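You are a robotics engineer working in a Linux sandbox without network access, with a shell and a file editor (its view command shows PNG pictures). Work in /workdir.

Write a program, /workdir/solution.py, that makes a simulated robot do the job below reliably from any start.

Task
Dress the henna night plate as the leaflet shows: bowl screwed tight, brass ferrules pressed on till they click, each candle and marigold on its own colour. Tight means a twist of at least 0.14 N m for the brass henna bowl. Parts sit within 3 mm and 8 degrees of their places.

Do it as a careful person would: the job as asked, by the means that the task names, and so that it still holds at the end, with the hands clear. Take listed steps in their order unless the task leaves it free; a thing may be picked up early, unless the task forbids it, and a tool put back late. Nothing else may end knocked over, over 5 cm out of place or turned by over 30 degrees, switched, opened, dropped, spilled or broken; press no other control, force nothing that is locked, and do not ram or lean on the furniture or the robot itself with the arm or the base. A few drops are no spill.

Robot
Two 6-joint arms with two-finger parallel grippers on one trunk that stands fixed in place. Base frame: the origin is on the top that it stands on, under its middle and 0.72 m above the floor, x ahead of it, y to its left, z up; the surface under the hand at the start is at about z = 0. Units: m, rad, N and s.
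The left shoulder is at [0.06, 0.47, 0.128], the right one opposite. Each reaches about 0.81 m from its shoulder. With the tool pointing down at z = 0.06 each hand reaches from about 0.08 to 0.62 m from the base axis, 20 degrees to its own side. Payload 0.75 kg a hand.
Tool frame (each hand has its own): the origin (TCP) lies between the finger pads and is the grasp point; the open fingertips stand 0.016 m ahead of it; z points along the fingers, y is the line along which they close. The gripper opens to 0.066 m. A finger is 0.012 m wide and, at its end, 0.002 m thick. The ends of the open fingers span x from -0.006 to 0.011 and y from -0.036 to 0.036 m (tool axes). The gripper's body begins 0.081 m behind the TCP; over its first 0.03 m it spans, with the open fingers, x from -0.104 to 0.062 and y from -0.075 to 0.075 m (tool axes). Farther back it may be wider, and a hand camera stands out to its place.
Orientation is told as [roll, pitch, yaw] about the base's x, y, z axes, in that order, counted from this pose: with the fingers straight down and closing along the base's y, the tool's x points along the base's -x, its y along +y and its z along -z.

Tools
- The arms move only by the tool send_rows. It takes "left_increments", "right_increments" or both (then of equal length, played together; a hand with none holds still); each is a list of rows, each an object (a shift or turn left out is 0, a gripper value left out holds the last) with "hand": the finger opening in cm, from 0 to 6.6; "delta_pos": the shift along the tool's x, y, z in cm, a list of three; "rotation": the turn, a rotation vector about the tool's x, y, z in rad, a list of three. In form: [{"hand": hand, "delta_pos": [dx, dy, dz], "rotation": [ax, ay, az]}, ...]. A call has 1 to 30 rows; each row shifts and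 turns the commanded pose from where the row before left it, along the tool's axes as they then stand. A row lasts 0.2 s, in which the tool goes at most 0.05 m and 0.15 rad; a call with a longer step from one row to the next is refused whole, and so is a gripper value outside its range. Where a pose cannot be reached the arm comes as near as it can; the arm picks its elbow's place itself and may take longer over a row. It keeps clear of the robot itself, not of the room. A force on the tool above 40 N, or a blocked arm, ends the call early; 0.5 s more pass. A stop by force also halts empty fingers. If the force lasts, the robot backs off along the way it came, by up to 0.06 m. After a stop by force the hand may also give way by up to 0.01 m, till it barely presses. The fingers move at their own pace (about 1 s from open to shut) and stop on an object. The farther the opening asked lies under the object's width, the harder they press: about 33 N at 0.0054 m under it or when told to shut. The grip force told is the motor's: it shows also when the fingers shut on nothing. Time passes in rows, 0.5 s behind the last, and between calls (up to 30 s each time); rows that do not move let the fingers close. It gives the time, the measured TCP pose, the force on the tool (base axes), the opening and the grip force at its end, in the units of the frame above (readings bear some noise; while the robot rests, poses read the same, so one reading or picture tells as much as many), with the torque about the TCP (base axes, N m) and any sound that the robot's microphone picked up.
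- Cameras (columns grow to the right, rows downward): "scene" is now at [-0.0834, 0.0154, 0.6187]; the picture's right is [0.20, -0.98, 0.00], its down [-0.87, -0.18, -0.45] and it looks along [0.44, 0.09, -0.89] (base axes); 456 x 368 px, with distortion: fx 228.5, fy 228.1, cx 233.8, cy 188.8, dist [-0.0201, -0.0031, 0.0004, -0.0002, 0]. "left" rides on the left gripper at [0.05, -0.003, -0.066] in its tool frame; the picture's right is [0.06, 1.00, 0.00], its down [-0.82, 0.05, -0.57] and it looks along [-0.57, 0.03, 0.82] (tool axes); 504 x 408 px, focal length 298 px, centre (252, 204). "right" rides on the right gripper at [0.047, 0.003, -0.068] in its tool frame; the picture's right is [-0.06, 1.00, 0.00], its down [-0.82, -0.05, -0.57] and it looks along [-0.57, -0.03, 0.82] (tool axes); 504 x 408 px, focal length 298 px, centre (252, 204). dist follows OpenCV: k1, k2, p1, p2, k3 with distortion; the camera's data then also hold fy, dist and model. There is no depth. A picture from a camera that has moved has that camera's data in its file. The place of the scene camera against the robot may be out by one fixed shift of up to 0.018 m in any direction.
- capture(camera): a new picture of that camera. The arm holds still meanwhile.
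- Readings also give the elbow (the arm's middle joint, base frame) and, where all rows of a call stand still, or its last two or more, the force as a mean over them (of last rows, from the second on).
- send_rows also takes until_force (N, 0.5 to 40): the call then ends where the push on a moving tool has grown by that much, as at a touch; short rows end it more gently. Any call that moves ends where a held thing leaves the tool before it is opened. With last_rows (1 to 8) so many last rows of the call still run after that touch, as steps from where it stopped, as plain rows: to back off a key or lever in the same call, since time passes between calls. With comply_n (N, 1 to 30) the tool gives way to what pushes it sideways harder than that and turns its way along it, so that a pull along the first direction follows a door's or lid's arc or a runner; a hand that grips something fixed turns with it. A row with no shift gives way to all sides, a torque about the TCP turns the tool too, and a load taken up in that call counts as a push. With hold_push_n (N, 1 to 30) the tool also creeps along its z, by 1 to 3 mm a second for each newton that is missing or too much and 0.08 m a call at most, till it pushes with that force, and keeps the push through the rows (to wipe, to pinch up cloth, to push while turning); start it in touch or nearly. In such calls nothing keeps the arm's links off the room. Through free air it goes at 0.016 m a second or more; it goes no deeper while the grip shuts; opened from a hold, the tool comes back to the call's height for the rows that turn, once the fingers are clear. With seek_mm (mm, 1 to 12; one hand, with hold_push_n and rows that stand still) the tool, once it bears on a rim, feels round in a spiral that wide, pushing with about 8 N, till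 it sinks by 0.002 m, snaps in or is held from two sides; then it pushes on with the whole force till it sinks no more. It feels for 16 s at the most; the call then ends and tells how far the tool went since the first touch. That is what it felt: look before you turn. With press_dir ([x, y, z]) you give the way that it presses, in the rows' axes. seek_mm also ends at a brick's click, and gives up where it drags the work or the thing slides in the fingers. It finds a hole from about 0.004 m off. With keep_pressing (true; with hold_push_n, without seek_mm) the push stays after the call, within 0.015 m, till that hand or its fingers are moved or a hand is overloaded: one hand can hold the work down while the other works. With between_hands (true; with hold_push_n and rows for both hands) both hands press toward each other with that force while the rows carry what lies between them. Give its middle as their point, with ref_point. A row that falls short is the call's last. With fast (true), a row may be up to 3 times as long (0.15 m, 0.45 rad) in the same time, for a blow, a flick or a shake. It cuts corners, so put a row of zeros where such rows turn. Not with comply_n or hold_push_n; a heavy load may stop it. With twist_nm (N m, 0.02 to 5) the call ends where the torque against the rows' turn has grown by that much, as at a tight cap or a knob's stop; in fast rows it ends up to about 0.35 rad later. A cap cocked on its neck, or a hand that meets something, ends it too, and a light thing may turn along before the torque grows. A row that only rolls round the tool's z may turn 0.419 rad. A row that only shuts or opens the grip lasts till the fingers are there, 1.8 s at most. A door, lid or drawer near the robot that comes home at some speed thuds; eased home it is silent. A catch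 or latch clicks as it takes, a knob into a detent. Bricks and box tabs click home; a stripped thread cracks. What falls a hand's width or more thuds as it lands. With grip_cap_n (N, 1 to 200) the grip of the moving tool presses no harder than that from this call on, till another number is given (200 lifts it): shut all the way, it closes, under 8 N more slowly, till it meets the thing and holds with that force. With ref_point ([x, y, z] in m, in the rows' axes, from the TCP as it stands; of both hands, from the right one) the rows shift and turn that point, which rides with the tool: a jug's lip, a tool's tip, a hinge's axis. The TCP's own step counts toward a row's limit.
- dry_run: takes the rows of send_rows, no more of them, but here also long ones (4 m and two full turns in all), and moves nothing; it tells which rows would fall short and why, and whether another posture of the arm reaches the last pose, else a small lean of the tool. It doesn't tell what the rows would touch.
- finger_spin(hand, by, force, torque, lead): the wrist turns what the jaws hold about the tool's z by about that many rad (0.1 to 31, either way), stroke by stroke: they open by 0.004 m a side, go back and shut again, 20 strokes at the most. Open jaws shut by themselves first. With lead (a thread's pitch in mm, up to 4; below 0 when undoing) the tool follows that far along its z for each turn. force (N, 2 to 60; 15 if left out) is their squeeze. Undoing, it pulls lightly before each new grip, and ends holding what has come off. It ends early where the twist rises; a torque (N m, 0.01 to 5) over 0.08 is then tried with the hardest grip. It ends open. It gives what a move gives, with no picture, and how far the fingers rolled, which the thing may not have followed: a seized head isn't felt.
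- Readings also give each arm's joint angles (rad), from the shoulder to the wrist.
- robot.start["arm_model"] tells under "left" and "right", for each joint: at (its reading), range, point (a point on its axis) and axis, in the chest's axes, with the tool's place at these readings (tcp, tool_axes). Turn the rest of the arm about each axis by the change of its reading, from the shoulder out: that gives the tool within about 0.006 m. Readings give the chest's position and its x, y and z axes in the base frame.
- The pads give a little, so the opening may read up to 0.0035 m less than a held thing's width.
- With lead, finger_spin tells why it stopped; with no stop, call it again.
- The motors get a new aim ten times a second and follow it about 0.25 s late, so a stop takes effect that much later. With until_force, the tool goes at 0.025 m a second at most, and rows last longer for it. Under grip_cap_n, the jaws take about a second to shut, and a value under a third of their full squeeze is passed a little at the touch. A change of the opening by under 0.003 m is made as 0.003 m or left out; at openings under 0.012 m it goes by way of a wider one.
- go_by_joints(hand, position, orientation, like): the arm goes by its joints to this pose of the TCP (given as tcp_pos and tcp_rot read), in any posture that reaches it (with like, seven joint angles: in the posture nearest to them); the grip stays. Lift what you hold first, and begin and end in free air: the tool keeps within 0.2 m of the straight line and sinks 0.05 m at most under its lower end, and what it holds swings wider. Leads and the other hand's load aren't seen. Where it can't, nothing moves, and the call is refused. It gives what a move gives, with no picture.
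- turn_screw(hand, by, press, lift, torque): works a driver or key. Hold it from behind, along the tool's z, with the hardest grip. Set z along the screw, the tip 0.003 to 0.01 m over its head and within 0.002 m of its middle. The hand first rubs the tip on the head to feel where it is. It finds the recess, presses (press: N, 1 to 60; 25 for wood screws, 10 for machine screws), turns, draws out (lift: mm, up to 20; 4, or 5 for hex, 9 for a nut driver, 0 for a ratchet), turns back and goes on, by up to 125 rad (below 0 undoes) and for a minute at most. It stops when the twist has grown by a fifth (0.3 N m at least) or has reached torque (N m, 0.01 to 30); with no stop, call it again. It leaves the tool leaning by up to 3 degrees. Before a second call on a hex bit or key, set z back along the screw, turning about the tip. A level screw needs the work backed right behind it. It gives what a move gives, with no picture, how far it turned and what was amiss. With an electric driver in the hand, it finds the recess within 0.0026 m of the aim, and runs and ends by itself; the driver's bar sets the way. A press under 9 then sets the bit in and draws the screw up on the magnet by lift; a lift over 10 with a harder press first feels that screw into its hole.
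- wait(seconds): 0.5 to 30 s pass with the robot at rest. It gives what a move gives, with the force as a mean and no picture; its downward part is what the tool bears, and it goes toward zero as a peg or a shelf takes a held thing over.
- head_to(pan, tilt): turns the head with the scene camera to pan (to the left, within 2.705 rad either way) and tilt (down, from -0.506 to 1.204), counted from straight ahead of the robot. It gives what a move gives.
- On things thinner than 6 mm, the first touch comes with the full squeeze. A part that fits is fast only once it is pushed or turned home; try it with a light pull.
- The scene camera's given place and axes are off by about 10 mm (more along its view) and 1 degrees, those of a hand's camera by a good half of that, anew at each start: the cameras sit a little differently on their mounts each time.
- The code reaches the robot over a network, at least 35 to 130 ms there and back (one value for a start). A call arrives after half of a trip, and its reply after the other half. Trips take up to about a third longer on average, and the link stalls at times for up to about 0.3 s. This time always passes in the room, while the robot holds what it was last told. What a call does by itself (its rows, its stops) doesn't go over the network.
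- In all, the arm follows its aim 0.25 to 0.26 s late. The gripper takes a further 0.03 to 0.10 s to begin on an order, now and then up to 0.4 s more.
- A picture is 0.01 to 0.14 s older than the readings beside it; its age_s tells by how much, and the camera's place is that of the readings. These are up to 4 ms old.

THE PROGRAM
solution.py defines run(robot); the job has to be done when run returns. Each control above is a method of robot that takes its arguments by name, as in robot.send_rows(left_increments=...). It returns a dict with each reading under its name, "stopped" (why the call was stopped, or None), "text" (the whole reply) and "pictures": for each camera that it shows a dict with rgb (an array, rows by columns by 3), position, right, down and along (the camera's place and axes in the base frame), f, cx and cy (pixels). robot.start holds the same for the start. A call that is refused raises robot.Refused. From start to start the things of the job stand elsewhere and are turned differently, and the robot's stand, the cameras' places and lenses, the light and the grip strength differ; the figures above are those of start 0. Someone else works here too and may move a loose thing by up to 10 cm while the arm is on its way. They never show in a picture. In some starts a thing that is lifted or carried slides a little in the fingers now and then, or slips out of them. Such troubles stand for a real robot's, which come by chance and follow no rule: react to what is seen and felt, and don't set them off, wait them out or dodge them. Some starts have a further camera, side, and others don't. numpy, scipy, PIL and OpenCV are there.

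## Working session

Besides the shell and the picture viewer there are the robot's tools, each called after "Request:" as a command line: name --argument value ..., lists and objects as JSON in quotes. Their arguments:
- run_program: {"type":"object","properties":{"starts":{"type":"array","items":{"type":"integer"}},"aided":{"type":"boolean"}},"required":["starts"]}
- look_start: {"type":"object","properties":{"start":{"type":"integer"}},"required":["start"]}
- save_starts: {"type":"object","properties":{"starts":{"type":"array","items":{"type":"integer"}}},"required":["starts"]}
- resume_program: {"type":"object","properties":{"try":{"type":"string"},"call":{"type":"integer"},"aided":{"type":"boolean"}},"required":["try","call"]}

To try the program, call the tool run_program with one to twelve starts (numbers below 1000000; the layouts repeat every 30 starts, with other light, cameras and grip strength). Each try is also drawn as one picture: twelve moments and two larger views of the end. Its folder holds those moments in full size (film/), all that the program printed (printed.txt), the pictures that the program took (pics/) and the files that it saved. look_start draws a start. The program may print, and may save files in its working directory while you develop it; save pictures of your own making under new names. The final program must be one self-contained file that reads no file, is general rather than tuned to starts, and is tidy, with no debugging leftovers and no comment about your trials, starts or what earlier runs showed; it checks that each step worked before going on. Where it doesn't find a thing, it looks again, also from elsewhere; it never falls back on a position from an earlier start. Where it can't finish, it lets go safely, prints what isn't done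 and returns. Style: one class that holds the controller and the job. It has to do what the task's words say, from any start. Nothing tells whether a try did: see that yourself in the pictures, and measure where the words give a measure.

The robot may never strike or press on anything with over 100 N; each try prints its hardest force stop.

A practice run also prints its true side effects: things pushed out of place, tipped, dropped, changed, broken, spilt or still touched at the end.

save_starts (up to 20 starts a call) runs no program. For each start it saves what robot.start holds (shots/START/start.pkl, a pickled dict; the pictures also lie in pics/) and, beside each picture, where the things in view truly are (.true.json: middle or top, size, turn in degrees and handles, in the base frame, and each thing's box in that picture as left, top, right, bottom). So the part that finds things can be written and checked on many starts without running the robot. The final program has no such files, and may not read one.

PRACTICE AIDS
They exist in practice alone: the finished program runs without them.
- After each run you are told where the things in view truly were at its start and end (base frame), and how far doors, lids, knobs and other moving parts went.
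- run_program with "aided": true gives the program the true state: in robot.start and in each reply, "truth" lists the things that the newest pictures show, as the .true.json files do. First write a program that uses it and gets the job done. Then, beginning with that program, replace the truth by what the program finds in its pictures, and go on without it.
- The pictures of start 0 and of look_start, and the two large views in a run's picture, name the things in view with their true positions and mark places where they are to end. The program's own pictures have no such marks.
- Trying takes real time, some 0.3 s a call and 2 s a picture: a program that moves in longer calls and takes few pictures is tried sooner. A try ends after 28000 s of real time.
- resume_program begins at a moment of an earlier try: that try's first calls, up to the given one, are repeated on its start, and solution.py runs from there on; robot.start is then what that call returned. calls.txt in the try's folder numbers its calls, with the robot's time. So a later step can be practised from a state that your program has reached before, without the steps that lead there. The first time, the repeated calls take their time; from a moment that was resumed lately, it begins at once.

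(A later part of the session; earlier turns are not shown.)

View /workdir/dev/a.png

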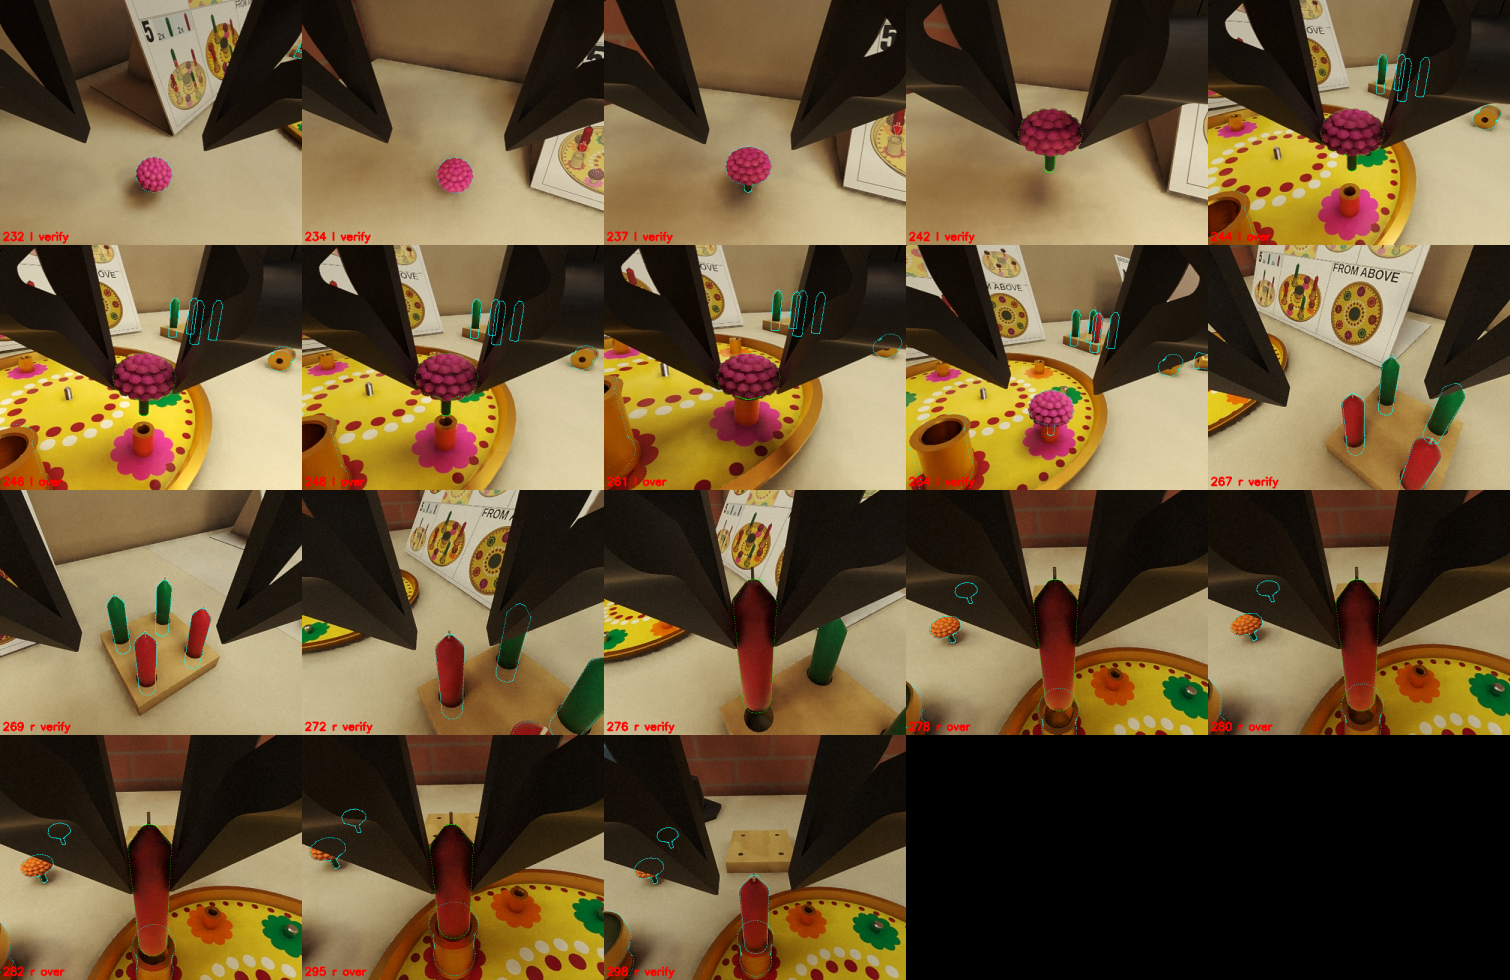

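```bash
cd /workdir && ls dev dev/src && wc -l dev/src/* && cat dev/mk.sh && cat dev/src/00_head.py dev/src/01_col.py dev/src/02_geo.py dev/src/09_class.py
```

```text
dev:
a.png
arm0.pkl
arm1.pkl
arm3.pkl
b.png
base.py
c1.py
c2.py
cal0.pkl
cal1.pkl
cal3.pkl
dbg.py
e1.py
e2.py
e3.py
e4.py
e5.py
e6.py
e7.py
e8.py
e9.py
k1.py
k2.py
kin.py
l1.py
m0.png
m1.png
m2.png
mk.sh
mock.py
mont.py
off.py
p6
pm.py
pnp.py
pnp6.pkl
s0_left.png
s0_right.png
s0_scene.png
src
sv.py
t1.py
t2.py
t3.py
t4.py
t5.py
t6.py
t7.py
t8.py
x.py

dev/src:
00_head.py
01_col.py
02_geo.py
09_class.py
10_arm.py
20_see.py
22_part.py
24_find.py
30_room.py
40_ready.py
44_survey.py
46_locate.py
50_plan.py
60_handle.py
  123 dev/src/00_head.py
   43 dev/src/01_col.py
   33 dev/src/02_geo.py
   19 dev/src/09_class.py
  185 dev/src/10_arm.py
  187 dev/src/20_see.py
  143 dev/src/22_part.py
  137 dev/src/24_find.py
  118 dev/src/30_room.py
   48 dev/src/40_ready.py
   83 dev/src/44_survey.py
   56 dev/src/46_locate.py
   97 dev/src/50_plan.py
  109 dev/src/60_handle.py
 1381 total
#!/bin/bash
# mk.sh experiment.py [checkpoint.pkl] : head + class + experiment
cd /workdir; cat dev/src/0*.py dev/src/1*.py dev/src/[2-8]*.py dev/dbg.py $1 2>/dev/null > solution.py
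if [ -n "$2" ]; then python3 -c "import base64,zlib;print('RESUME=%r'%base64.b64encode(zlib.compress(open('$2','rb').read())))" >> solution.py; fi
python3 -c "import ast;ast.parse(open('solution.py').read())"
"""Dress the henna night plate: bowl, ferrules, marigolds and candles, in the leaflet's order."""
from types import SimpleNamespace

import cv2
import numpy as np
from scipy.spatial.transform import Rotation

SIDES = ("left", "right")
OTHER = {"left": "right", "right": "left"}
UP = np.array([0.0, 0.0, 1.0])


def unit(v):
    return v / np.linalg.norm(v)


def turn(vector):
    """Rotation matrix of a rotation vector."""
    return cv2.Rodrigues(np.asarray(vector, float))[0]


def turn_of(matrix):
    """Rotation vector of a rotation matrix."""
    return Rotation.from_matrix(matrix).as_rotvec()


def rx(a):
    c, s = np.cos(a), np.sin(a)
    return np.array([[1, 0, 0], [0, c, -s], [0, s, c]])


def ry(a):
    c, s = np.cos(a), np.sin(a)
    return np.array([[c, 0, s], [0, 1, 0], [-s, 0, c]])


def rz(a):
    c, s = np.cos(a), np.sin(a)
    return np.array([[c, -s, 0], [s, c, 0], [0, 0, 1]])


def frame(position, axes=None):
    """A pose as a 4 x 4 matrix."""
    pose = np.eye(4)
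    pose[:3, 3] = position
    if axes is not None:
        pose[:3, :3] = axes
    return pose


def inverse(pose):
    return frame(-pose[:3, :3].T @ pose[:3, 3], pose[:3, :3].T)


def carry(pose, points):
    """Points given in the frame `pose`, told in the outer frame."""
    return points @ pose[:3, :3].T + pose[:3, 3]


def nudged(pose, change):
    """The pose shifted by change[:3] and turned by change[3:], both in its own axes."""
    return pose @ frame(change[:3], turn(change[3:]))


def shifted(pose, shift):
    return frame(pose[:3, 3] + shift, pose[:3, :3])


def circle(count, start=0.0):
    """Points of the unit circle in the plane z = 0."""
    angles = start + np.arange(count) * 2 * np.pi / count
    return np.stack([np.cos(angles), np.sin(angles), 0 * angles], -1)


RING = circle(32)


def fit(residuals, spread, rounds=4, soft=None):
    """Gauss-Newton about zero. `spread` is each unknown's prior; residuals beyond `soft` count less."""
    spread = np.asarray(spread, float)
    z = np.zeros(len(spread))
    for _ in range(rounds):
        r = residuals(z * spread)
        slope = np.array([(residuals((z + d) * spread) - r) * 1e4 for d in 1e-4 * np.eye(len(z))]).T
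        weighted = slope.T if soft is None else slope.T / (1 + (r / soft) ** 2)
        z -= np.linalg.solve(weighted @ slope + np.eye(len(z)), weighted @ r + z)
    return z * spread


def tool_axes(yaw, lean=0.0):
    """Fingers down, then swung by `lean` towards the heading `yaw`; the camera trails."""
    return rz(yaw) @ ry(-lean) @ DOWN


# The arms: waist, shoulder, elbow, forearm roll, wrist, tool roll.
DOWN = np.diag([-1.0, 1.0, -1.0])
AHEAD = ry(-np.pi / 2) @ DOWN
SHOULDER = {"left": np.array([0.06, 0.47, 0.128]), "right": np.array([0.06, -0.47, 0.128])}
HANDED = {"left": -1.0, "right": 1.0}
UPPER_ARM, FOREARM, HAND = np.array([0.05955, 0.0, 0.3]), 0.3, 0.2
JOINT_LOW = np.array([-2.9, -1.7, 0.42, -2.9, 0.2, -2.95])
JOINT_HIGH = np.array([2.9, 1.15, 3.0, 2.9, 2.12, 2.95])
# A joint rests short of its command: it sags under its load, and friction holds it back either way.
SAG = np.array([0.0, 0.0026, 0.0028, 0.02, 0.015, 0.0])
STICK = np.array([0.0035, 0.002, 0.002, 0.004, 0.0055, 0.0045])
STICK_PER_LOAD = np.array([0.0, 0.0016, 0.0025, 0.0, 0.0, 0.0])

# The plate, in its own frame: the origin is the middle of its painted face.
FACE_HEIGHT, PLATE_RADIUS, RIM_HEIGHT = 0.004, 0.124, 0.021
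RIM = ((0.111, 0.0), (0.126, -0.004), (0.126, 0.018), (0.119, 0.018))
MOUTH_HEIGHT = {"marigold": 0.017, "candle": 0.034}
FLOWERS = np.array([[0.088], [0.086]] * 4) * circle(8)
FLOWER_COLOURS = ("orange", "red", "pink", "green") * 2
# Rings of painted dots: their middles, their radius, the channel that shows them, dark or bright.
DOT_RINGS = ((0.041 * circle(16), 0.0046, 1, -1), (0.052 * circle(24), 0.0048, 2, 1), (0.109 * circle(48), 0.0027, 1, -1))


class Trouble(Exception):
    """A step that did not work."""


class NoWay(Trouble):
    """A pose that the arm can't get to."""


# Hue from and to (degrees), least saturation and greatest brightness, with the table top counted as white.
HUES = {"yellow": (44, 75, 0.45, 999), "green": (95, 190, 0.28, 999), "pink": (285, 338, 0.3, 999),
        "red": (339, 371, 0.5, 999), "orange": (9, 29, 0.6, 999), "brass": (26, 50, 0.6, 999), "henna": (48, 95, 0.15, 120),
        "stem": (66, 175, 0.25, 170)}
ALIKE = {"pink": ("pink",), "red": ("red",), "orange": ("orange",), "brass": ("orange",), "green": ("green",),
         "stem": ("green",), "henna": ()}


def shape(profile, painted, heart, grip, rests):
    """A turned part: its (radius, height) outline in mm from the foot up, the pieces that are not of its own
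    colour, the heights of its bulk and of the grip on it, and the tilts (degrees) at which it comes to rest."""
    profile = np.array(profile) / 1000
    return SimpleNamespace(profile=profile, painted=painted, heart=heart / 1000, grip=grip / 1000,
                           rests=np.radians(rests),
                           length=profile[-1, 1], radius=profile[:, 0].max())


SHAPES = {
    "bowl": shape([(0, 0), (18.7, 0), (18.8, 3.1), (9, 8), (9, 14), (23.6, 23.9), (28.2, 32.6), (28.4, 45.8), (27, 45.8),
                   (0, 45.8)], {8: "henna"}, 34, 41, (0, 74, 170)),
    "ferrule": shape([(0, 0), (13.8, 0), (13.7, 1.5), (12.35, 5), (12.35, 30), (13.8, 33.9), (0, 33.9)], {}, 17, 17, (0, 90, 180)),
    "marigold": shape([(0, 0), (2.7, 0), (2.8, 11.2), (7.3, 14.2), (10.4, 16.9), (16, 20.6), (16.6, 25.4), (14.6, 30.2),
                       (9.8, 33.8), (4.9, 35.4), (0, 35.4)], dict.fromkeys(range(4), "stem"), 25, 24, (0, 52, 84, 108, 131, 155, 180)),
    "candle": shape([(0, 0), (8.7, 0), (8.7, 69.7), (3.1, 78.3), (0, 78.3)], {}, 40, 55, (0, 90)),
}
BOWL_RIM = 0.0265 * circle(80) + 0.0458 * UP
PART_BALLS = {"bowl": [(0, 0, 8, 10)] + [(*(15 * p[:2]), 37, 15) for p in circle(8)] + [(*(14 * p[:2]), 4, 6) for p in circle(6)],
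              "ferrule": [(0, 0, 17, 13)] + [(*(7.5 * p[:2]), z, 7.5) for p in circle(6) for z in (6, 28)],
              "marigold": [(0, 0, 3, 3.5), (0, 0, 10, 4)] + [(*(7 * p[:2]), 25, 10.5) for p in circle(6)],
              "candle": [(0, 0, z, 9.5) for z in (8, 20, 32, 44, 56, 68, 76)]}
PARTS = (("bowl", "brass", 1), ("ferrule", "brass", 4), ("marigold", "pink", 2), ("marigold", "orange", 2),
         ("candle", "green", 2), ("candle", "red", 2))

# The leaflet leans back from its front edge; its printed plates (to the left, up the sheet, two radii) mark it.
LEAFLET_LEAN, LEAFLET_SIZE = 0.49, (0.42, 0.305)
PRINTS = np.array([(152, 195, 45, 32), (-49, 191, 45, 32), (-149, 191, 45, 32), (152, 47, 45, 32), (25, 64, 69, 48),
                   (-126, 69, 52, 52)]) / 1000
BLOCK_SIZE, BLOCK_HEIGHT = 0.1, 0.02
CELL = 0.004
TABLE = np.stack(np.meshgrid(np.arange(-0.08, 0.72, CELL), np.arange(-0.52, 0.64, CELL), [0.0], indexing="ij"), -1)[:, :, 0]
SURE = {"bowl": 0.16, "ferrule": 0.2, "marigold": 0.27, "candle": 0.25}

# The hand as balls (x, y, z, radius) in the tool's frame; a finger's y counts from its pad.
OPEN = 0.066
FINGER = np.array([[x + s * half, y, z, radius] for s in (-1, 1) for x, half, y, z, radius in (
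    (0.004, 0.003, 0.0012, 0.0125, 0.003), (0.003, 0.004, 0.004, 0.003, 0.0045), (0.002, 0.006, 0.007, -0.008, 0.0065),
    (0.001, 0.009, 0.01, -0.023, 0.009), (0.0, 0.014, 0.017, -0.047, 0.014))])
FINGER_CORNERS = np.array([[x, y, z] for xs, ys, z in (((-0.001, 0.0085), (0, 0.002), 0.0155), ((-0.027, 0.027), (0.003, 0.03), -0.045),
                                                      ((-0.02, 0.02), (0.003, 0.03), -0.068)) for x in xs for y in ys])
GRIPPER = np.array([[x, y, -0.087, 0.017] for x in (-0.008, 0.008) for y in (-0.063, -0.032, 0, 0.032, 0.063)]
                   + [[x, y, z, 0.016] for x, z in ((-0.101, -0.112), (-0.075, -0.122)) for y in (-0.011, 0.011)]
                   + [[0.05, 0, -0.084, 0.013], [-0.015, 0, -0.12, 0.033], [-0.008, 0, -0.16, 0.035]])

# The robot's mast and arm bases, the walls, and the neighbouring work place on the right.
MAST = np.array([[0.02 - 0.25 * z, 0.0, z, 0.028] for z in np.arange(0.09, 0.5, 0.03)])
FIXED_RINGS = [(0.0, 0.0, 0.0, 0.05, 0.07), (0.06, 0.47, 0.0, 0.11, 0.16), (0.06, -0.47, 0.0, 0.11, 0.16)]
FIXED_BOXES = [(frame([1.25, 0.0, 0.0]), np.array([0.5, 2, 2])), (frame([0.0, 1.16, 0.0]), np.array([2, 0.5, 2])),
               (frame([0.5, -1.09, 0.0]), np.array([0.33, 0.5, 0.13])), (frame([0.7, -1.0, 0.0], ry(0.49)), np.array([0.18, 0.5, 0.4]))]
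# Until the table has been surveyed, the hands stay out of where things may stand.
UNSURVEYED = {"table": (frame([0.3, 0.0, 0.0]), np.array([0.6, 1.0, 0.085])),
              "leaflet": (frame([0.71, 0.08, 0.0], ry(0.35)), np.array([0.2, 0.36, 0.36]))}

# Grips. An angle is the tool's lean against the part's axis; the costs weigh against one more regrip.
ANGLES = np.arange(-170, 181, 10)
PINCH = {"bowl": (0.001, 0, 0.007), "ferrule": (0.003, 0, 0.007), "marigold": (0.003, 0, 0.006), "candle": (0.003, 0, 0.01)}
SPAN = {"bowl": OPEN, "ferrule": 0.042, "marigold": 0.048, "candle": 0.034}
FITTING = {"bowl": {0: 0.0},
           "ferrule": {-20: 0.4, -10: 0.2, 0: 0.0, 10: 0.0, 20: 0.1, 30: 0.4},
           "marigold": {-40: 1.2, 0: 0.8, 10: 0.5, 20: 0.2, 30: 0.0, 40: 0.1, 50: 0.3},
           "candle": {-40: 0.8, -20: 0.4, 0: 0.2, 10: 0.1, 20: 0.0, 30: 0.1, 40: 0.3, 50: 0.7}}
LYING = {"bowl": 74, "ferrule": 90, "marigold": 84, "candle": 90}
WIDTH = {"bowl": (0.051, 0.059), "ferrule": (0.02, 0.029), "marigold": (0.024, 0.035), "candle": (0.012, 0.019)}
SQUEEZE = {"bowl": 200, "ferrule": 200, "marigold": 15, "candle": 20}
HELD = {"bowl": 0.3, "ferrule": 0.22, "marigold": 0.22, "candle": 0.22}


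class HennaPlate:
    """The controller of both arms and the job they do."""

    def __init__(self, robot):
        self.robot = robot
        self.reply = robot.start
        self.arm = {}
        for side in SIDES:
            picture = robot.start["pictures"][side]
            axes = Rotation.from_matrix(np.array([picture["right"], picture["down"], picture["along"]]).T)
            mount = inverse(self.chain(side, self.joints(side))[0]) @ frame(picture["position"], axes.as_matrix())
            self.arm[side] = SimpleNamespace(command=self.joints(side), lead=np.zeros((2, 6)), offset=np.zeros(6),
                                             base=np.eye(4), mount=mount, told_mount=mount, white=None, held=None)
        self.plate = self.leaflet = None
        self.parts, self.blocks = [], []
        self.boxes = dict(UNSURVEYED)
        self.random = np.random.default_rng(0)
```

```bash
cd /workdir && cat dev/src/10_arm.py dev/src/20_see.py
```

```text
    # ------------------------------------------------------------------ kinematics

    @staticmethod
    def chain(side, q):
        """Tool pose, elbow, wrist and the six joint axes of an ideal arm."""
        sign = HANDED[side]
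        waist = rz(sign * q[0])
        upper = waist @ ry(q[1])
        fore = upper @ ry(q[2] - np.pi / 2)
        rolled = fore @ rx(sign * q[3])
        hand = rolled @ ry(q[4]) @ rx(sign * q[5])
        elbow = SHOULDER[side] + upper @ UPPER_ARM
        wrist = elbow + FOREARM * fore[:, 0]
        axes = np.array([sign * UP, waist[:, 1], waist[:, 1], sign * fore[:, 0], rolled[:, 1], sign * hand[:, 0]])
        return frame(wrist + HAND * hand[:, 0], hand @ AHEAD), elbow, wrist, axes

    @staticmethod
    def unchain(side, pose):
        """Joint angles of an ideal arm, elbow up; None beyond its reach."""
        sign, upper = HANDED[side], np.linalg.norm(UPPER_ARM)
        wrist = pose[:3, 3] - HAND * pose[:3, 2] - SHOULDER[side]
        span = np.linalg.norm(wrist)
        if not 0.05 < span < upper + FOREARM:
            return None
        heading, crank = np.arctan2(wrist[1], wrist[0]), np.arctan2(UPPER_ARM[0], UPPER_ARM[2])
        shoulder = np.arccos(wrist[2] / span) - crank - np.arccos((upper**2 + span**2 - FOREARM**2) / (2 * upper * span))
        elbow = np.pi + crank - np.arccos((upper**2 + FOREARM**2 - span**2) / (2 * upper * FOREARM))
        m = (rz(heading) @ ry(shoulder + elbow - np.pi / 2)).T @ pose[:3, :3] @ AHEAD.T
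        return np.array([sign * heading, shoulder, elbow, sign * np.arctan2(m[1, 0], -m[2, 0]),
                         np.arccos(np.clip(m[0, 0], -1, 1)), sign * np.arctan2(m[0, 1], m[0, 2])])

    def tool(self, side, q=None):
        """Where the tool truly is at these readings (by default the present ones)."""
        arm = self.arm[side]
        return arm.base @ self.chain(side, (self.joints(side) if q is None else q) + arm.offset)[0]

    def solve(self, side, pose):
        """Readings that truly put the tool at the pose; None outside the arm's working range."""
        arm = self.arm[side]
        q = self.unchain(side, inverse(arm.base) @ pose)
        if q is None:
            return None
        q -= arm.offset
        return q if np.all(q > JOINT_LOW) and np.all(q < JOINT_HIGH) else None

    def weight_torques(self, side, q):
        """What the arm's own weight asks of each joint (N m)."""
        tool, elbow, wrist, axes = self.chain(side, q)
        centres = np.array([0.3 * SHOULDER[side] + 0.7 * elbow, 0.4 * elbow + 0.6 * wrist,
                            carry(tool, np.array([-0.017, 0.0, -0.1]))])
        moments = np.cross(centres, -UP) * np.array([[7.8], [7.2], [7.0]])
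        pivots = np.cross([SHOULDER[side], elbow, wrist], -UP) * np.array([[22.0], [14.2], [7.0]])
        about = [moments[i:].sum(0) - pivots[i] for i in range(3)]
        return np.einsum("ij,ij->i", axes, [about[0], about[0], about[1], about[2], about[2], about[2]])

    # ------------------------------------------------------------------ motion

    def call(self, name, **arguments):
        self.reply = getattr(self.robot, name)(**arguments)
        return self.reply

    def joints(self, side):
        """Joint angles as the motors read them."""
        axes = Rotation.from_euler("xyz", self.reply[side + "_tcp_rot"]).as_matrix() @ DOWN
        return self.unchain(side, frame(self.reply[side + "_tcp_pos"], axes))

    def jump(self, side, q):
        """Go to joint angles by the robot's own planner, which also pins down the commanded pose."""
        pose = self.chain(side, q)[0]
        rot = Rotation.from_matrix(pose[:3, :3] @ DOWN).as_euler("xyz")
        self.call("go_by_joints", hand=side, position=pose[:3, 3].tolist(), orientation=rot.tolist(),
                  like=np.insert(q, 2, 0.0).tolist())
        self.arm[side].command = self.joints(side) if self.reply["stopped"] else np.array(q, float)
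        return self.reply["stopped"]

    def send(self, side, commands, swing=0.14, **options):
        """Play commanded joint angles as rows that turn by `swing` at most. Returns why it stopped early, or None."""
        rows, ends = [], []
        last = self.arm[side].command
        for command in commands:
            a, b = self.chain(side, last)[0], self.chain(side, command)[0]
            step = inverse(a) @ b
            angle = max(np.linalg.norm(turn_of(step[:3, :3])), abs(command[5] - last[5]) - np.abs(command - last)[:5].sum())
            count = int(max(np.linalg.norm(step[:3, 3]) / 0.045, angle / swing)) + 1
            for i in range(1, count + 1):
                ends.append(last + (command - last) * i / count)
                b = self.chain(side, ends[-1])[0]
                step = inverse(a) @ b
                rows.append({"delta_pos": (100 * step[:3, 3]).tolist(), "rotation": turn_of(step[:3, :3]).tolist()})
                a = b
            last = command
        for i in range(0, len(rows), 30):
            self.call("send_rows", **{side + "_increments": rows[i:i + 30]}, **options)
            if self.reply["stopped"]:
                self.arm[side].command = self.joints(side)
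                return self.reply["stopped"]
            self.arm[side].command = ends[:i + 30][-1]
        return None

    def lead(self, side, q, rising):
        """How far the command has to lie beyond the angles q for joints that are rising or falling."""
        load = self.weight_torques(side, q)
        stick = STICK + STICK_PER_LOAD * np.abs(load)
        learnt = self.arm[side].lead
        return np.where(rising, stick + learnt[1], learnt[0] - stick) - SAG * load

    def follow(self, side, path, touching=False, fine=False):
        """Lead the joints along a path in spite of their friction, of which each move in free air teaches more.

        A `fine` move is a short one that goes by the joints, which ends more exactly than rows do.
        """
        arm = self.arm[side]
        now = self.joints(side)
        command, commands, run = arm.command, [], np.zeros(6)
        for q in path:
            step = q - now
            moving = np.abs(step) > 6e-4
            command = np.where(moving, q + self.lead(side, q, step > 0), command)
            run = np.where(moving, np.where(run * step > 0, run, 0) + step, run)
            now = np.where(moving, q, now)
            commands.append(command)
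        stopped = self.jump(side, command) if fine else self.send(side, commands)
        if stopped:
            raise Trouble(stopped)
        reached = self.joints(side)
        for j in () if touching else np.flatnonzero(np.abs(run) > 0.0015):
            arm.lead[int(run[j] > 0), j] += np.clip((0.5 if fine else 0.2) * (now[j] - reached[j]), -0.003, 0.003)

    def line_path(self, side, start, goal, pace=0.02):
        """Waypoints on the straight line between two true poses; None if it leaves the working range."""
        shift, twist = goal[:3, 3] - start[:3, 3], turn_of(start[:3, :3].T @ goal[:3, :3])
        path = [self.solve(side, frame(start[:3, 3] + s * shift, start[:3, :3] @ turn(s * twist)))
                for s in self.eased(max(np.linalg.norm(shift) / pace, np.linalg.norm(twist) / 0.1))]
        return None if any(q is None for q in path) else path

    def slide(self, side, goal, pace=0.02, **options):
        """Move the tool straight to a true pose."""
        path = self.line_path(side, self.tool(side), goal, pace)
        if path is None:
            raise NoWay("a straight move leaves the arm's reach")
        self.follow(side, path, **options)

    def nudge(self, side, goal, touching=False):
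        """A short, exact move of the tool to a true pose."""
        q = self.solve(side, goal)
        if q is None:
            raise NoWay("the pose is out of the arm's reach")
        self.follow(side, [q], touching, fine=True)

    def settle(self, side, goal, within=0.0008, tries=4):
        """Correct what friction left between the tool and its goal."""
        for _ in range(tries):
            miss = inverse(goal) @ self.tool(side)
            if np.linalg.norm(miss[:3, 3]) < within and np.linalg.norm(turn_of(miss[:3, :3])) < 0.01:
                break
            self.nudge(side, goal)

    def roll(self, side, angle, swing, **options):
        """Turn the tool about its own axis, clockwise seen from behind. Returns why it stopped early, or None."""
        return self.send(side, [self.arm[side].command + HANDED[side] * angle * np.eye(6)[5]], swing, **options)

    def grip(self, side, opening, force=200):
        """Open or shut the fingers; returns the opening they came to."""
        self.call("send_rows", **{side + "_increments": [{"hand": 100 * opening}]}, grip_cap_n=force)
        return self.reply[side + "_opening"]

    def open(self, side, opening):
        if abs(self.reply[side + "_opening"] - opening) > 0.003:
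            self.grip(side, opening)

    def swing_path(self, side, start, goal, pace=0.04):
        """Waypoints on the straight line in joint space, easing out at the end."""
        tips = [self.chain(side, start + s * (goal - start))[0] for s in np.linspace(0, 1, 5)]
        length = sum(np.linalg.norm(b[:3, 3] - a[:3, 3]) for a, b in zip(tips, tips[1:]))
        angle = sum(np.linalg.norm(turn_of(a[:3, :3].T @ b[:3, :3])) for a, b in zip(tips, tips[1:]))
        return [start + s * (goal - start) for s in self.eased(max(length / pace, angle / 0.13))]

    @staticmethod
    def eased(steps):
        """Fractions of a way that takes about `steps` full steps, with gentle first and last ones."""
        sizes = np.ones(max(int(np.ceil(steps)), 1))
        if steps > 0.4:
            sizes = np.r_[0.5, sizes[1:], 0.5, 0.15]
        return np.cumsum(sizes) / sizes.sum()

    # ------------------------------------------------------------------ pictures

    def look(self, side):
        """A picture from a hand's camera, with the camera's true pose."""
        picture = self.robot.capture(camera=side)["pictures"][side]
        return self.make_view(side, picture, self.joints(side), self.reply[side + "_opening"])

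    def make_view(self, side, picture, q, opening):
        arm = self.arm[side]
        rgb = np.asarray(picture["rgb"], np.float32)
        smooth = cv2.GaussianBlur(rgb, (0, 0), 1.0)
        if arm.white is None:
            pale = smooth[(smooth.min(2) > 0.55 * smooth.max(2)) & (smooth.max(2) > 90) & (smooth.max(2) < 245)]
            if len(pale) > 5000:
                arm.white = np.median(pale / pale.mean(1, keepdims=True), 0).astype(np.float32)
        white = np.ones(3, np.float32) if arm.white is None else arm.white
        tool = self.tool(side, q)
        view = SimpleNamespace(side=side, q=q, tool=tool, pose=tool @ arm.mount, opening=opening, rgb=rgb / white,
                               focal=picture["f"], centre=np.array([picture["cx"], picture["cy"]]))
        view.hue, view.saturation, view.value = cv2.split(cv2.cvtColor(smooth / white, cv2.COLOR_RGB2HSV))
        view.free, view.colours, view.telling = ~self.fingers_in(view), {}, {}
        return view

    def paint(self, image, view, points, value=1):
        """Fill in the convex thing that has these corners."""
        ahead = (points - view.pose[:3, 3]) @ view.pose[:3, 2] > 0.005
        if ahead.any():
            pixels = np.clip(self.project(view, points[ahead]), -2e4, 2e4)
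            cv2.fillConvexPoly(image, cv2.convexHull((16 * pixels).astype(np.int32)), value, shift=4)

    def fingers_in(self, view):
        """Mask of the fingers: the dark pixels about where the fingers have to be."""
        near = np.zeros(view.value.shape, np.uint8)
        for sign in (-1, 1):
            self.paint(near, view, carry(view.tool, (FINGER_CORNERS + [0, view.opening / 2, 0]) * [1, sign, 1]))
        dark = view.value < 1.7 * np.median(view.value[near > 0]) + 25
        return (cv2.dilate(near, np.ones((25, 25))) > 0) & dark & (view.saturation * view.value < 40)

    @staticmethod
    def project(view, points):
        """Pixels of points given in the base frame."""
        seen = (points - view.pose[:3, 3]) @ view.pose[:3, :3]
        return seen[..., :2] / np.maximum(seen[..., 2:], 1e-3) * view.focal + view.centre

    @staticmethod
    def rays(view, pixels):
        """Directions, in the base frame, in which these pixels look."""
        flat = (np.asarray(pixels, float) - view.centre) / view.focal
        return np.concatenate([flat, np.ones_like(flat[..., :1])], -1) @ view.pose[:3, :3].T

    def on_level(self, view, pixels, height):
        """Where the rays of these pixels meet a level plane."""
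        rays = self.rays(view, pixels)
        return view.pose[:3, 3] + rays * (height - view.pose[2, 3]) / np.minimum(rays[..., 2:], -1e-3)

    @staticmethod
    def sample(image, pixels):
        """The image at fractional pixels; zero outside it."""
        where = np.asarray(pixels, np.float32).reshape(-1, pixels.shape[-2], 2)
        taken = cv2.remap(image.astype(np.float32, copy=False), where, None, cv2.INTER_LINEAR)
        return taken.reshape(pixels.shape[:-1] + image.shape[2:])

    @staticmethod
    def coloured(view, colour):
        """How much each pixel has of one of the job's colours, from 0 to 1."""
        if colour not in view.colours:
            low, high, saturation, value = HUES[colour]
            inside = (high - low) / 2 - np.abs((view.hue - (low + high) / 2 + 180) % 360 - 180)
            margin = np.minimum(np.minimum(inside / 6, (view.saturation - saturation) / 0.2), (value - view.value) / 40)
            view.colours[colour] = (np.clip(margin + 0.5, 0, 1) * view.free).astype(np.float32)
        return view.colours[colour]

    # ------------------------------------------------------------------ the plate

    def search_plate(self, view):
        """Rough pose of the plate from its yellow face and its flowers; None if it isn't in the picture."""
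        cell = 0.004
        xs, ys = np.arange(-0.1, 0.65, cell), np.arange(-0.4, 0.5, cell)
        pixels = self.project(view, np.stack(np.meshgrid(xs, ys, [FACE_HEIGHT], indexing="ij"), -1)[:, :, 0])

        def share(image, radius):
            disc = cv2.getStructuringElement(cv2.MORPH_ELLIPSE, (2 * int(radius / cell) + 1,) * 2).astype(np.float32)
            return cv2.filter2D(self.sample(image, pixels), -1, disc / disc.sum())

        flowers = {colour: share(self.coloured(view, colour), 0.017) for colour in set(FLOWER_COLOURS)}
        face = 6 * share(self.coloured(view, "yellow"), 0.11)
        best = (3.0, None)
        for yaw in np.radians(np.arange(0, 180, 3)):
            score = face.copy()
            for place, colour in zip(FLOWERS @ rz(yaw).T, FLOWER_COLOURS):
                score += np.roll(flowers[colour], -np.round(place[:2] / cell).astype(int), (0, 1))
            i, k = np.unravel_index(score.argmax(), score.shape)
            if score[i, k] > best[0]:
                best = (score[i, k], frame([xs[i], ys[k], FACE_HEIGHT], rz(yaw)))
        return best[1]

    def find_dots(self, view, plate):
        """For each ring, the painted dots that show, as points in the plane of `plate`."""
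        cell, half = 0.0005, 260
        steps = np.arange(-half, half + 1) * cell
        pixels = self.project(view, carry(plate, np.stack(np.meshgrid(steps, steps, [0.0], indexing="ij"), -1)[:, :, 0]))
        flat, free = self.sample(view.rgb, pixels), self.sample(view.free, pixels)
        found = []
        for _, radius, channel, sign in DOT_RINGS:
            size = int((radius + 0.0015) / cell)
            near = np.hypot(*np.mgrid[-size:size + 1, -size:size + 1]) * cell
            match = cv2.matchTemplate(flat[..., channel], (sign * np.tanh((radius - near) / 0.0007)).astype(np.float32),
                                      cv2.TM_CCOEFF_NORMED)
            peak = (match > 0.8) & (match >= cv2.dilate(match, np.ones((7, 7)))) & (free[size:-size, size:-size] > 0.5)
            i, k = np.nonzero(peak[1:-1, 1:-1])
            i, k = i + 1, k + 1
            fine = [(a - b) / (2 * (a + b - 2 * match[i, k]) - 1e-9)
                    for a, b in ((match[i - 1, k], match[i + 1, k]), (match[i, k - 1], match[i, k + 1]))]
            found.append(np.stack([i + fine[0] + size - half, k + fine[1] + size - half, 0 * i], -1) * cell)
        return found

    def fit_plate(self, view, guess, loose=False):
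        """The plate's pose as this picture shows it, from its dots; None if too few agree with the guess.

        Unless `loose`, the plate is taken to lie nearly level and at its height.
        """
        def pair(found, change, reach):
            model, seen = [], []
            for (ring, *_), dots in zip(DOT_RINGS, found):
                if len(dots):
                    gaps = np.linalg.norm(carry(change, ring)[:, None] - dots, axis=2)
                    model.append(ring[gaps.min(1) < reach])
                    seen.append(dots[gaps.argmin(1)[gaps.min(1) < reach]])
            return np.concatenate(model + [np.zeros((0, 3))]), np.concatenate(seen + [np.zeros((0, 3))])

        plate = guess
        spread = [0.02, 0.02, 0.02, 0.08, 0.08, 0.1] if loose else [0.01, 0.01, 0.001, 0.004, 0.004, 0.05]
        found = self.find_dots(view, guess)
        steps = np.arange(-0.012, 0.0121, 0.002)
        change = max((frame([x, y, 0.0]) for x in steps for y in steps),
                     key=lambda c: len(pair(found[:2], c, 0.003)[0]) - 100 * np.linalg.norm(c[:3, 3]))
        for reach, rings in ((0.0035, 2), (0.004, 3), (0.002, 3), (0.0008, 3)):
            model, seen = pair(found[:rings], change, reach)
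            if len(model) < 6:
                return None
            pixels = self.project(view, carry(plate, seen))
            step = fit(lambda x: (self.project(view, carry(nudged(guess, x), model)) - pixels).ravel() / 0.4, spread, 6, 4.0)
            plate, change = nudged(guess, step), np.eye(4)
            if reach > 0.001:
                found = self.find_dots(view, plate)
        misses = np.linalg.norm(self.project(view, carry(plate, model)) - pixels, axis=1)
        view.dots = int((misses < 0.7).sum())
        return plate if view.dots >= max(10, 0.75 * len(model)) else None

    def see_plate(self, view, loose=False):
        """The plate's pose in this picture, looked for afresh if it isn't where it was; None if not seen."""
        plate = None if self.plate is None else self.fit_plate(view, self.plate, loose)
        if plate is None or view.dots < 20:
            guess = self.search_plate(view)
            if guess is not None and self.plate is not None and guess[:3, 0] @ self.plate[:3, 0] < 0:
                guess = guess @ frame([0, 0, 0], rz(np.pi))
            if guess is not None and (plate is None or np.linalg.norm(guess[:3, 3] - plate[:3, 3]) > 0.008):
                known, dots = plate, getattr(view, "dots", 0)
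                plate = self.fit_plate(view, guess, loose)
                if plate is None or (known is not None and view.dots <= dots):
                    plate, view.dots = known, dots
        return plate

    @staticmethod
    def levelled(plate):
        return frame([plate[0, 3], plate[1, 3], FACE_HEIGHT], rz(np.arctan2(plate[1, 0], plate[0, 0])))

    def calibrate(self, sightings):
        """Fit joint offsets, camera mounts and arm bases to (side, readings, plate in the camera's frame).

        Returns each sighting's miss in metres.
        """
        spread = np.r_[[0.007] * 3, [0.012] * 3, 0.02, 0.01, 0.01, 0.04, 0.04, 0.04, [0.001] * 3, 0.003, 0.003]
        guess = self.plate

        def residuals(x):
            self.plate = nudged(guess, np.r_[x[:3], 0, 0, x[3]])
            for side, y in zip(SIDES, x[4:].reshape(2, -1)):
                arm = self.arm[side]
                arm.mount, arm.offset = nudged(arm.told_mount, y[:6]), y[6:12]
                arm.base = frame(SHOULDER[side] + y[12:15], turn([y[15], y[16], 0])) @ frame(-SHOULDER[side])
            errors = [inverse(self.plate) @ self.tool(side, q) @ self.arm[side].mount @ seen for side, q, seen in sightings]
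            return np.ravel([np.r_[e[:3, 3] / 0.0003, turn_of(e[:3, :3]) / 0.0015] for e in errors])

        misses = residuals(fit(residuals, np.r_[0.03, 0.03, 1e-5, 0.1, spread, spread], 4))
        return 0.0003 * np.linalg.norm(misses.reshape(-1, 6)[:, :3], axis=1)
```

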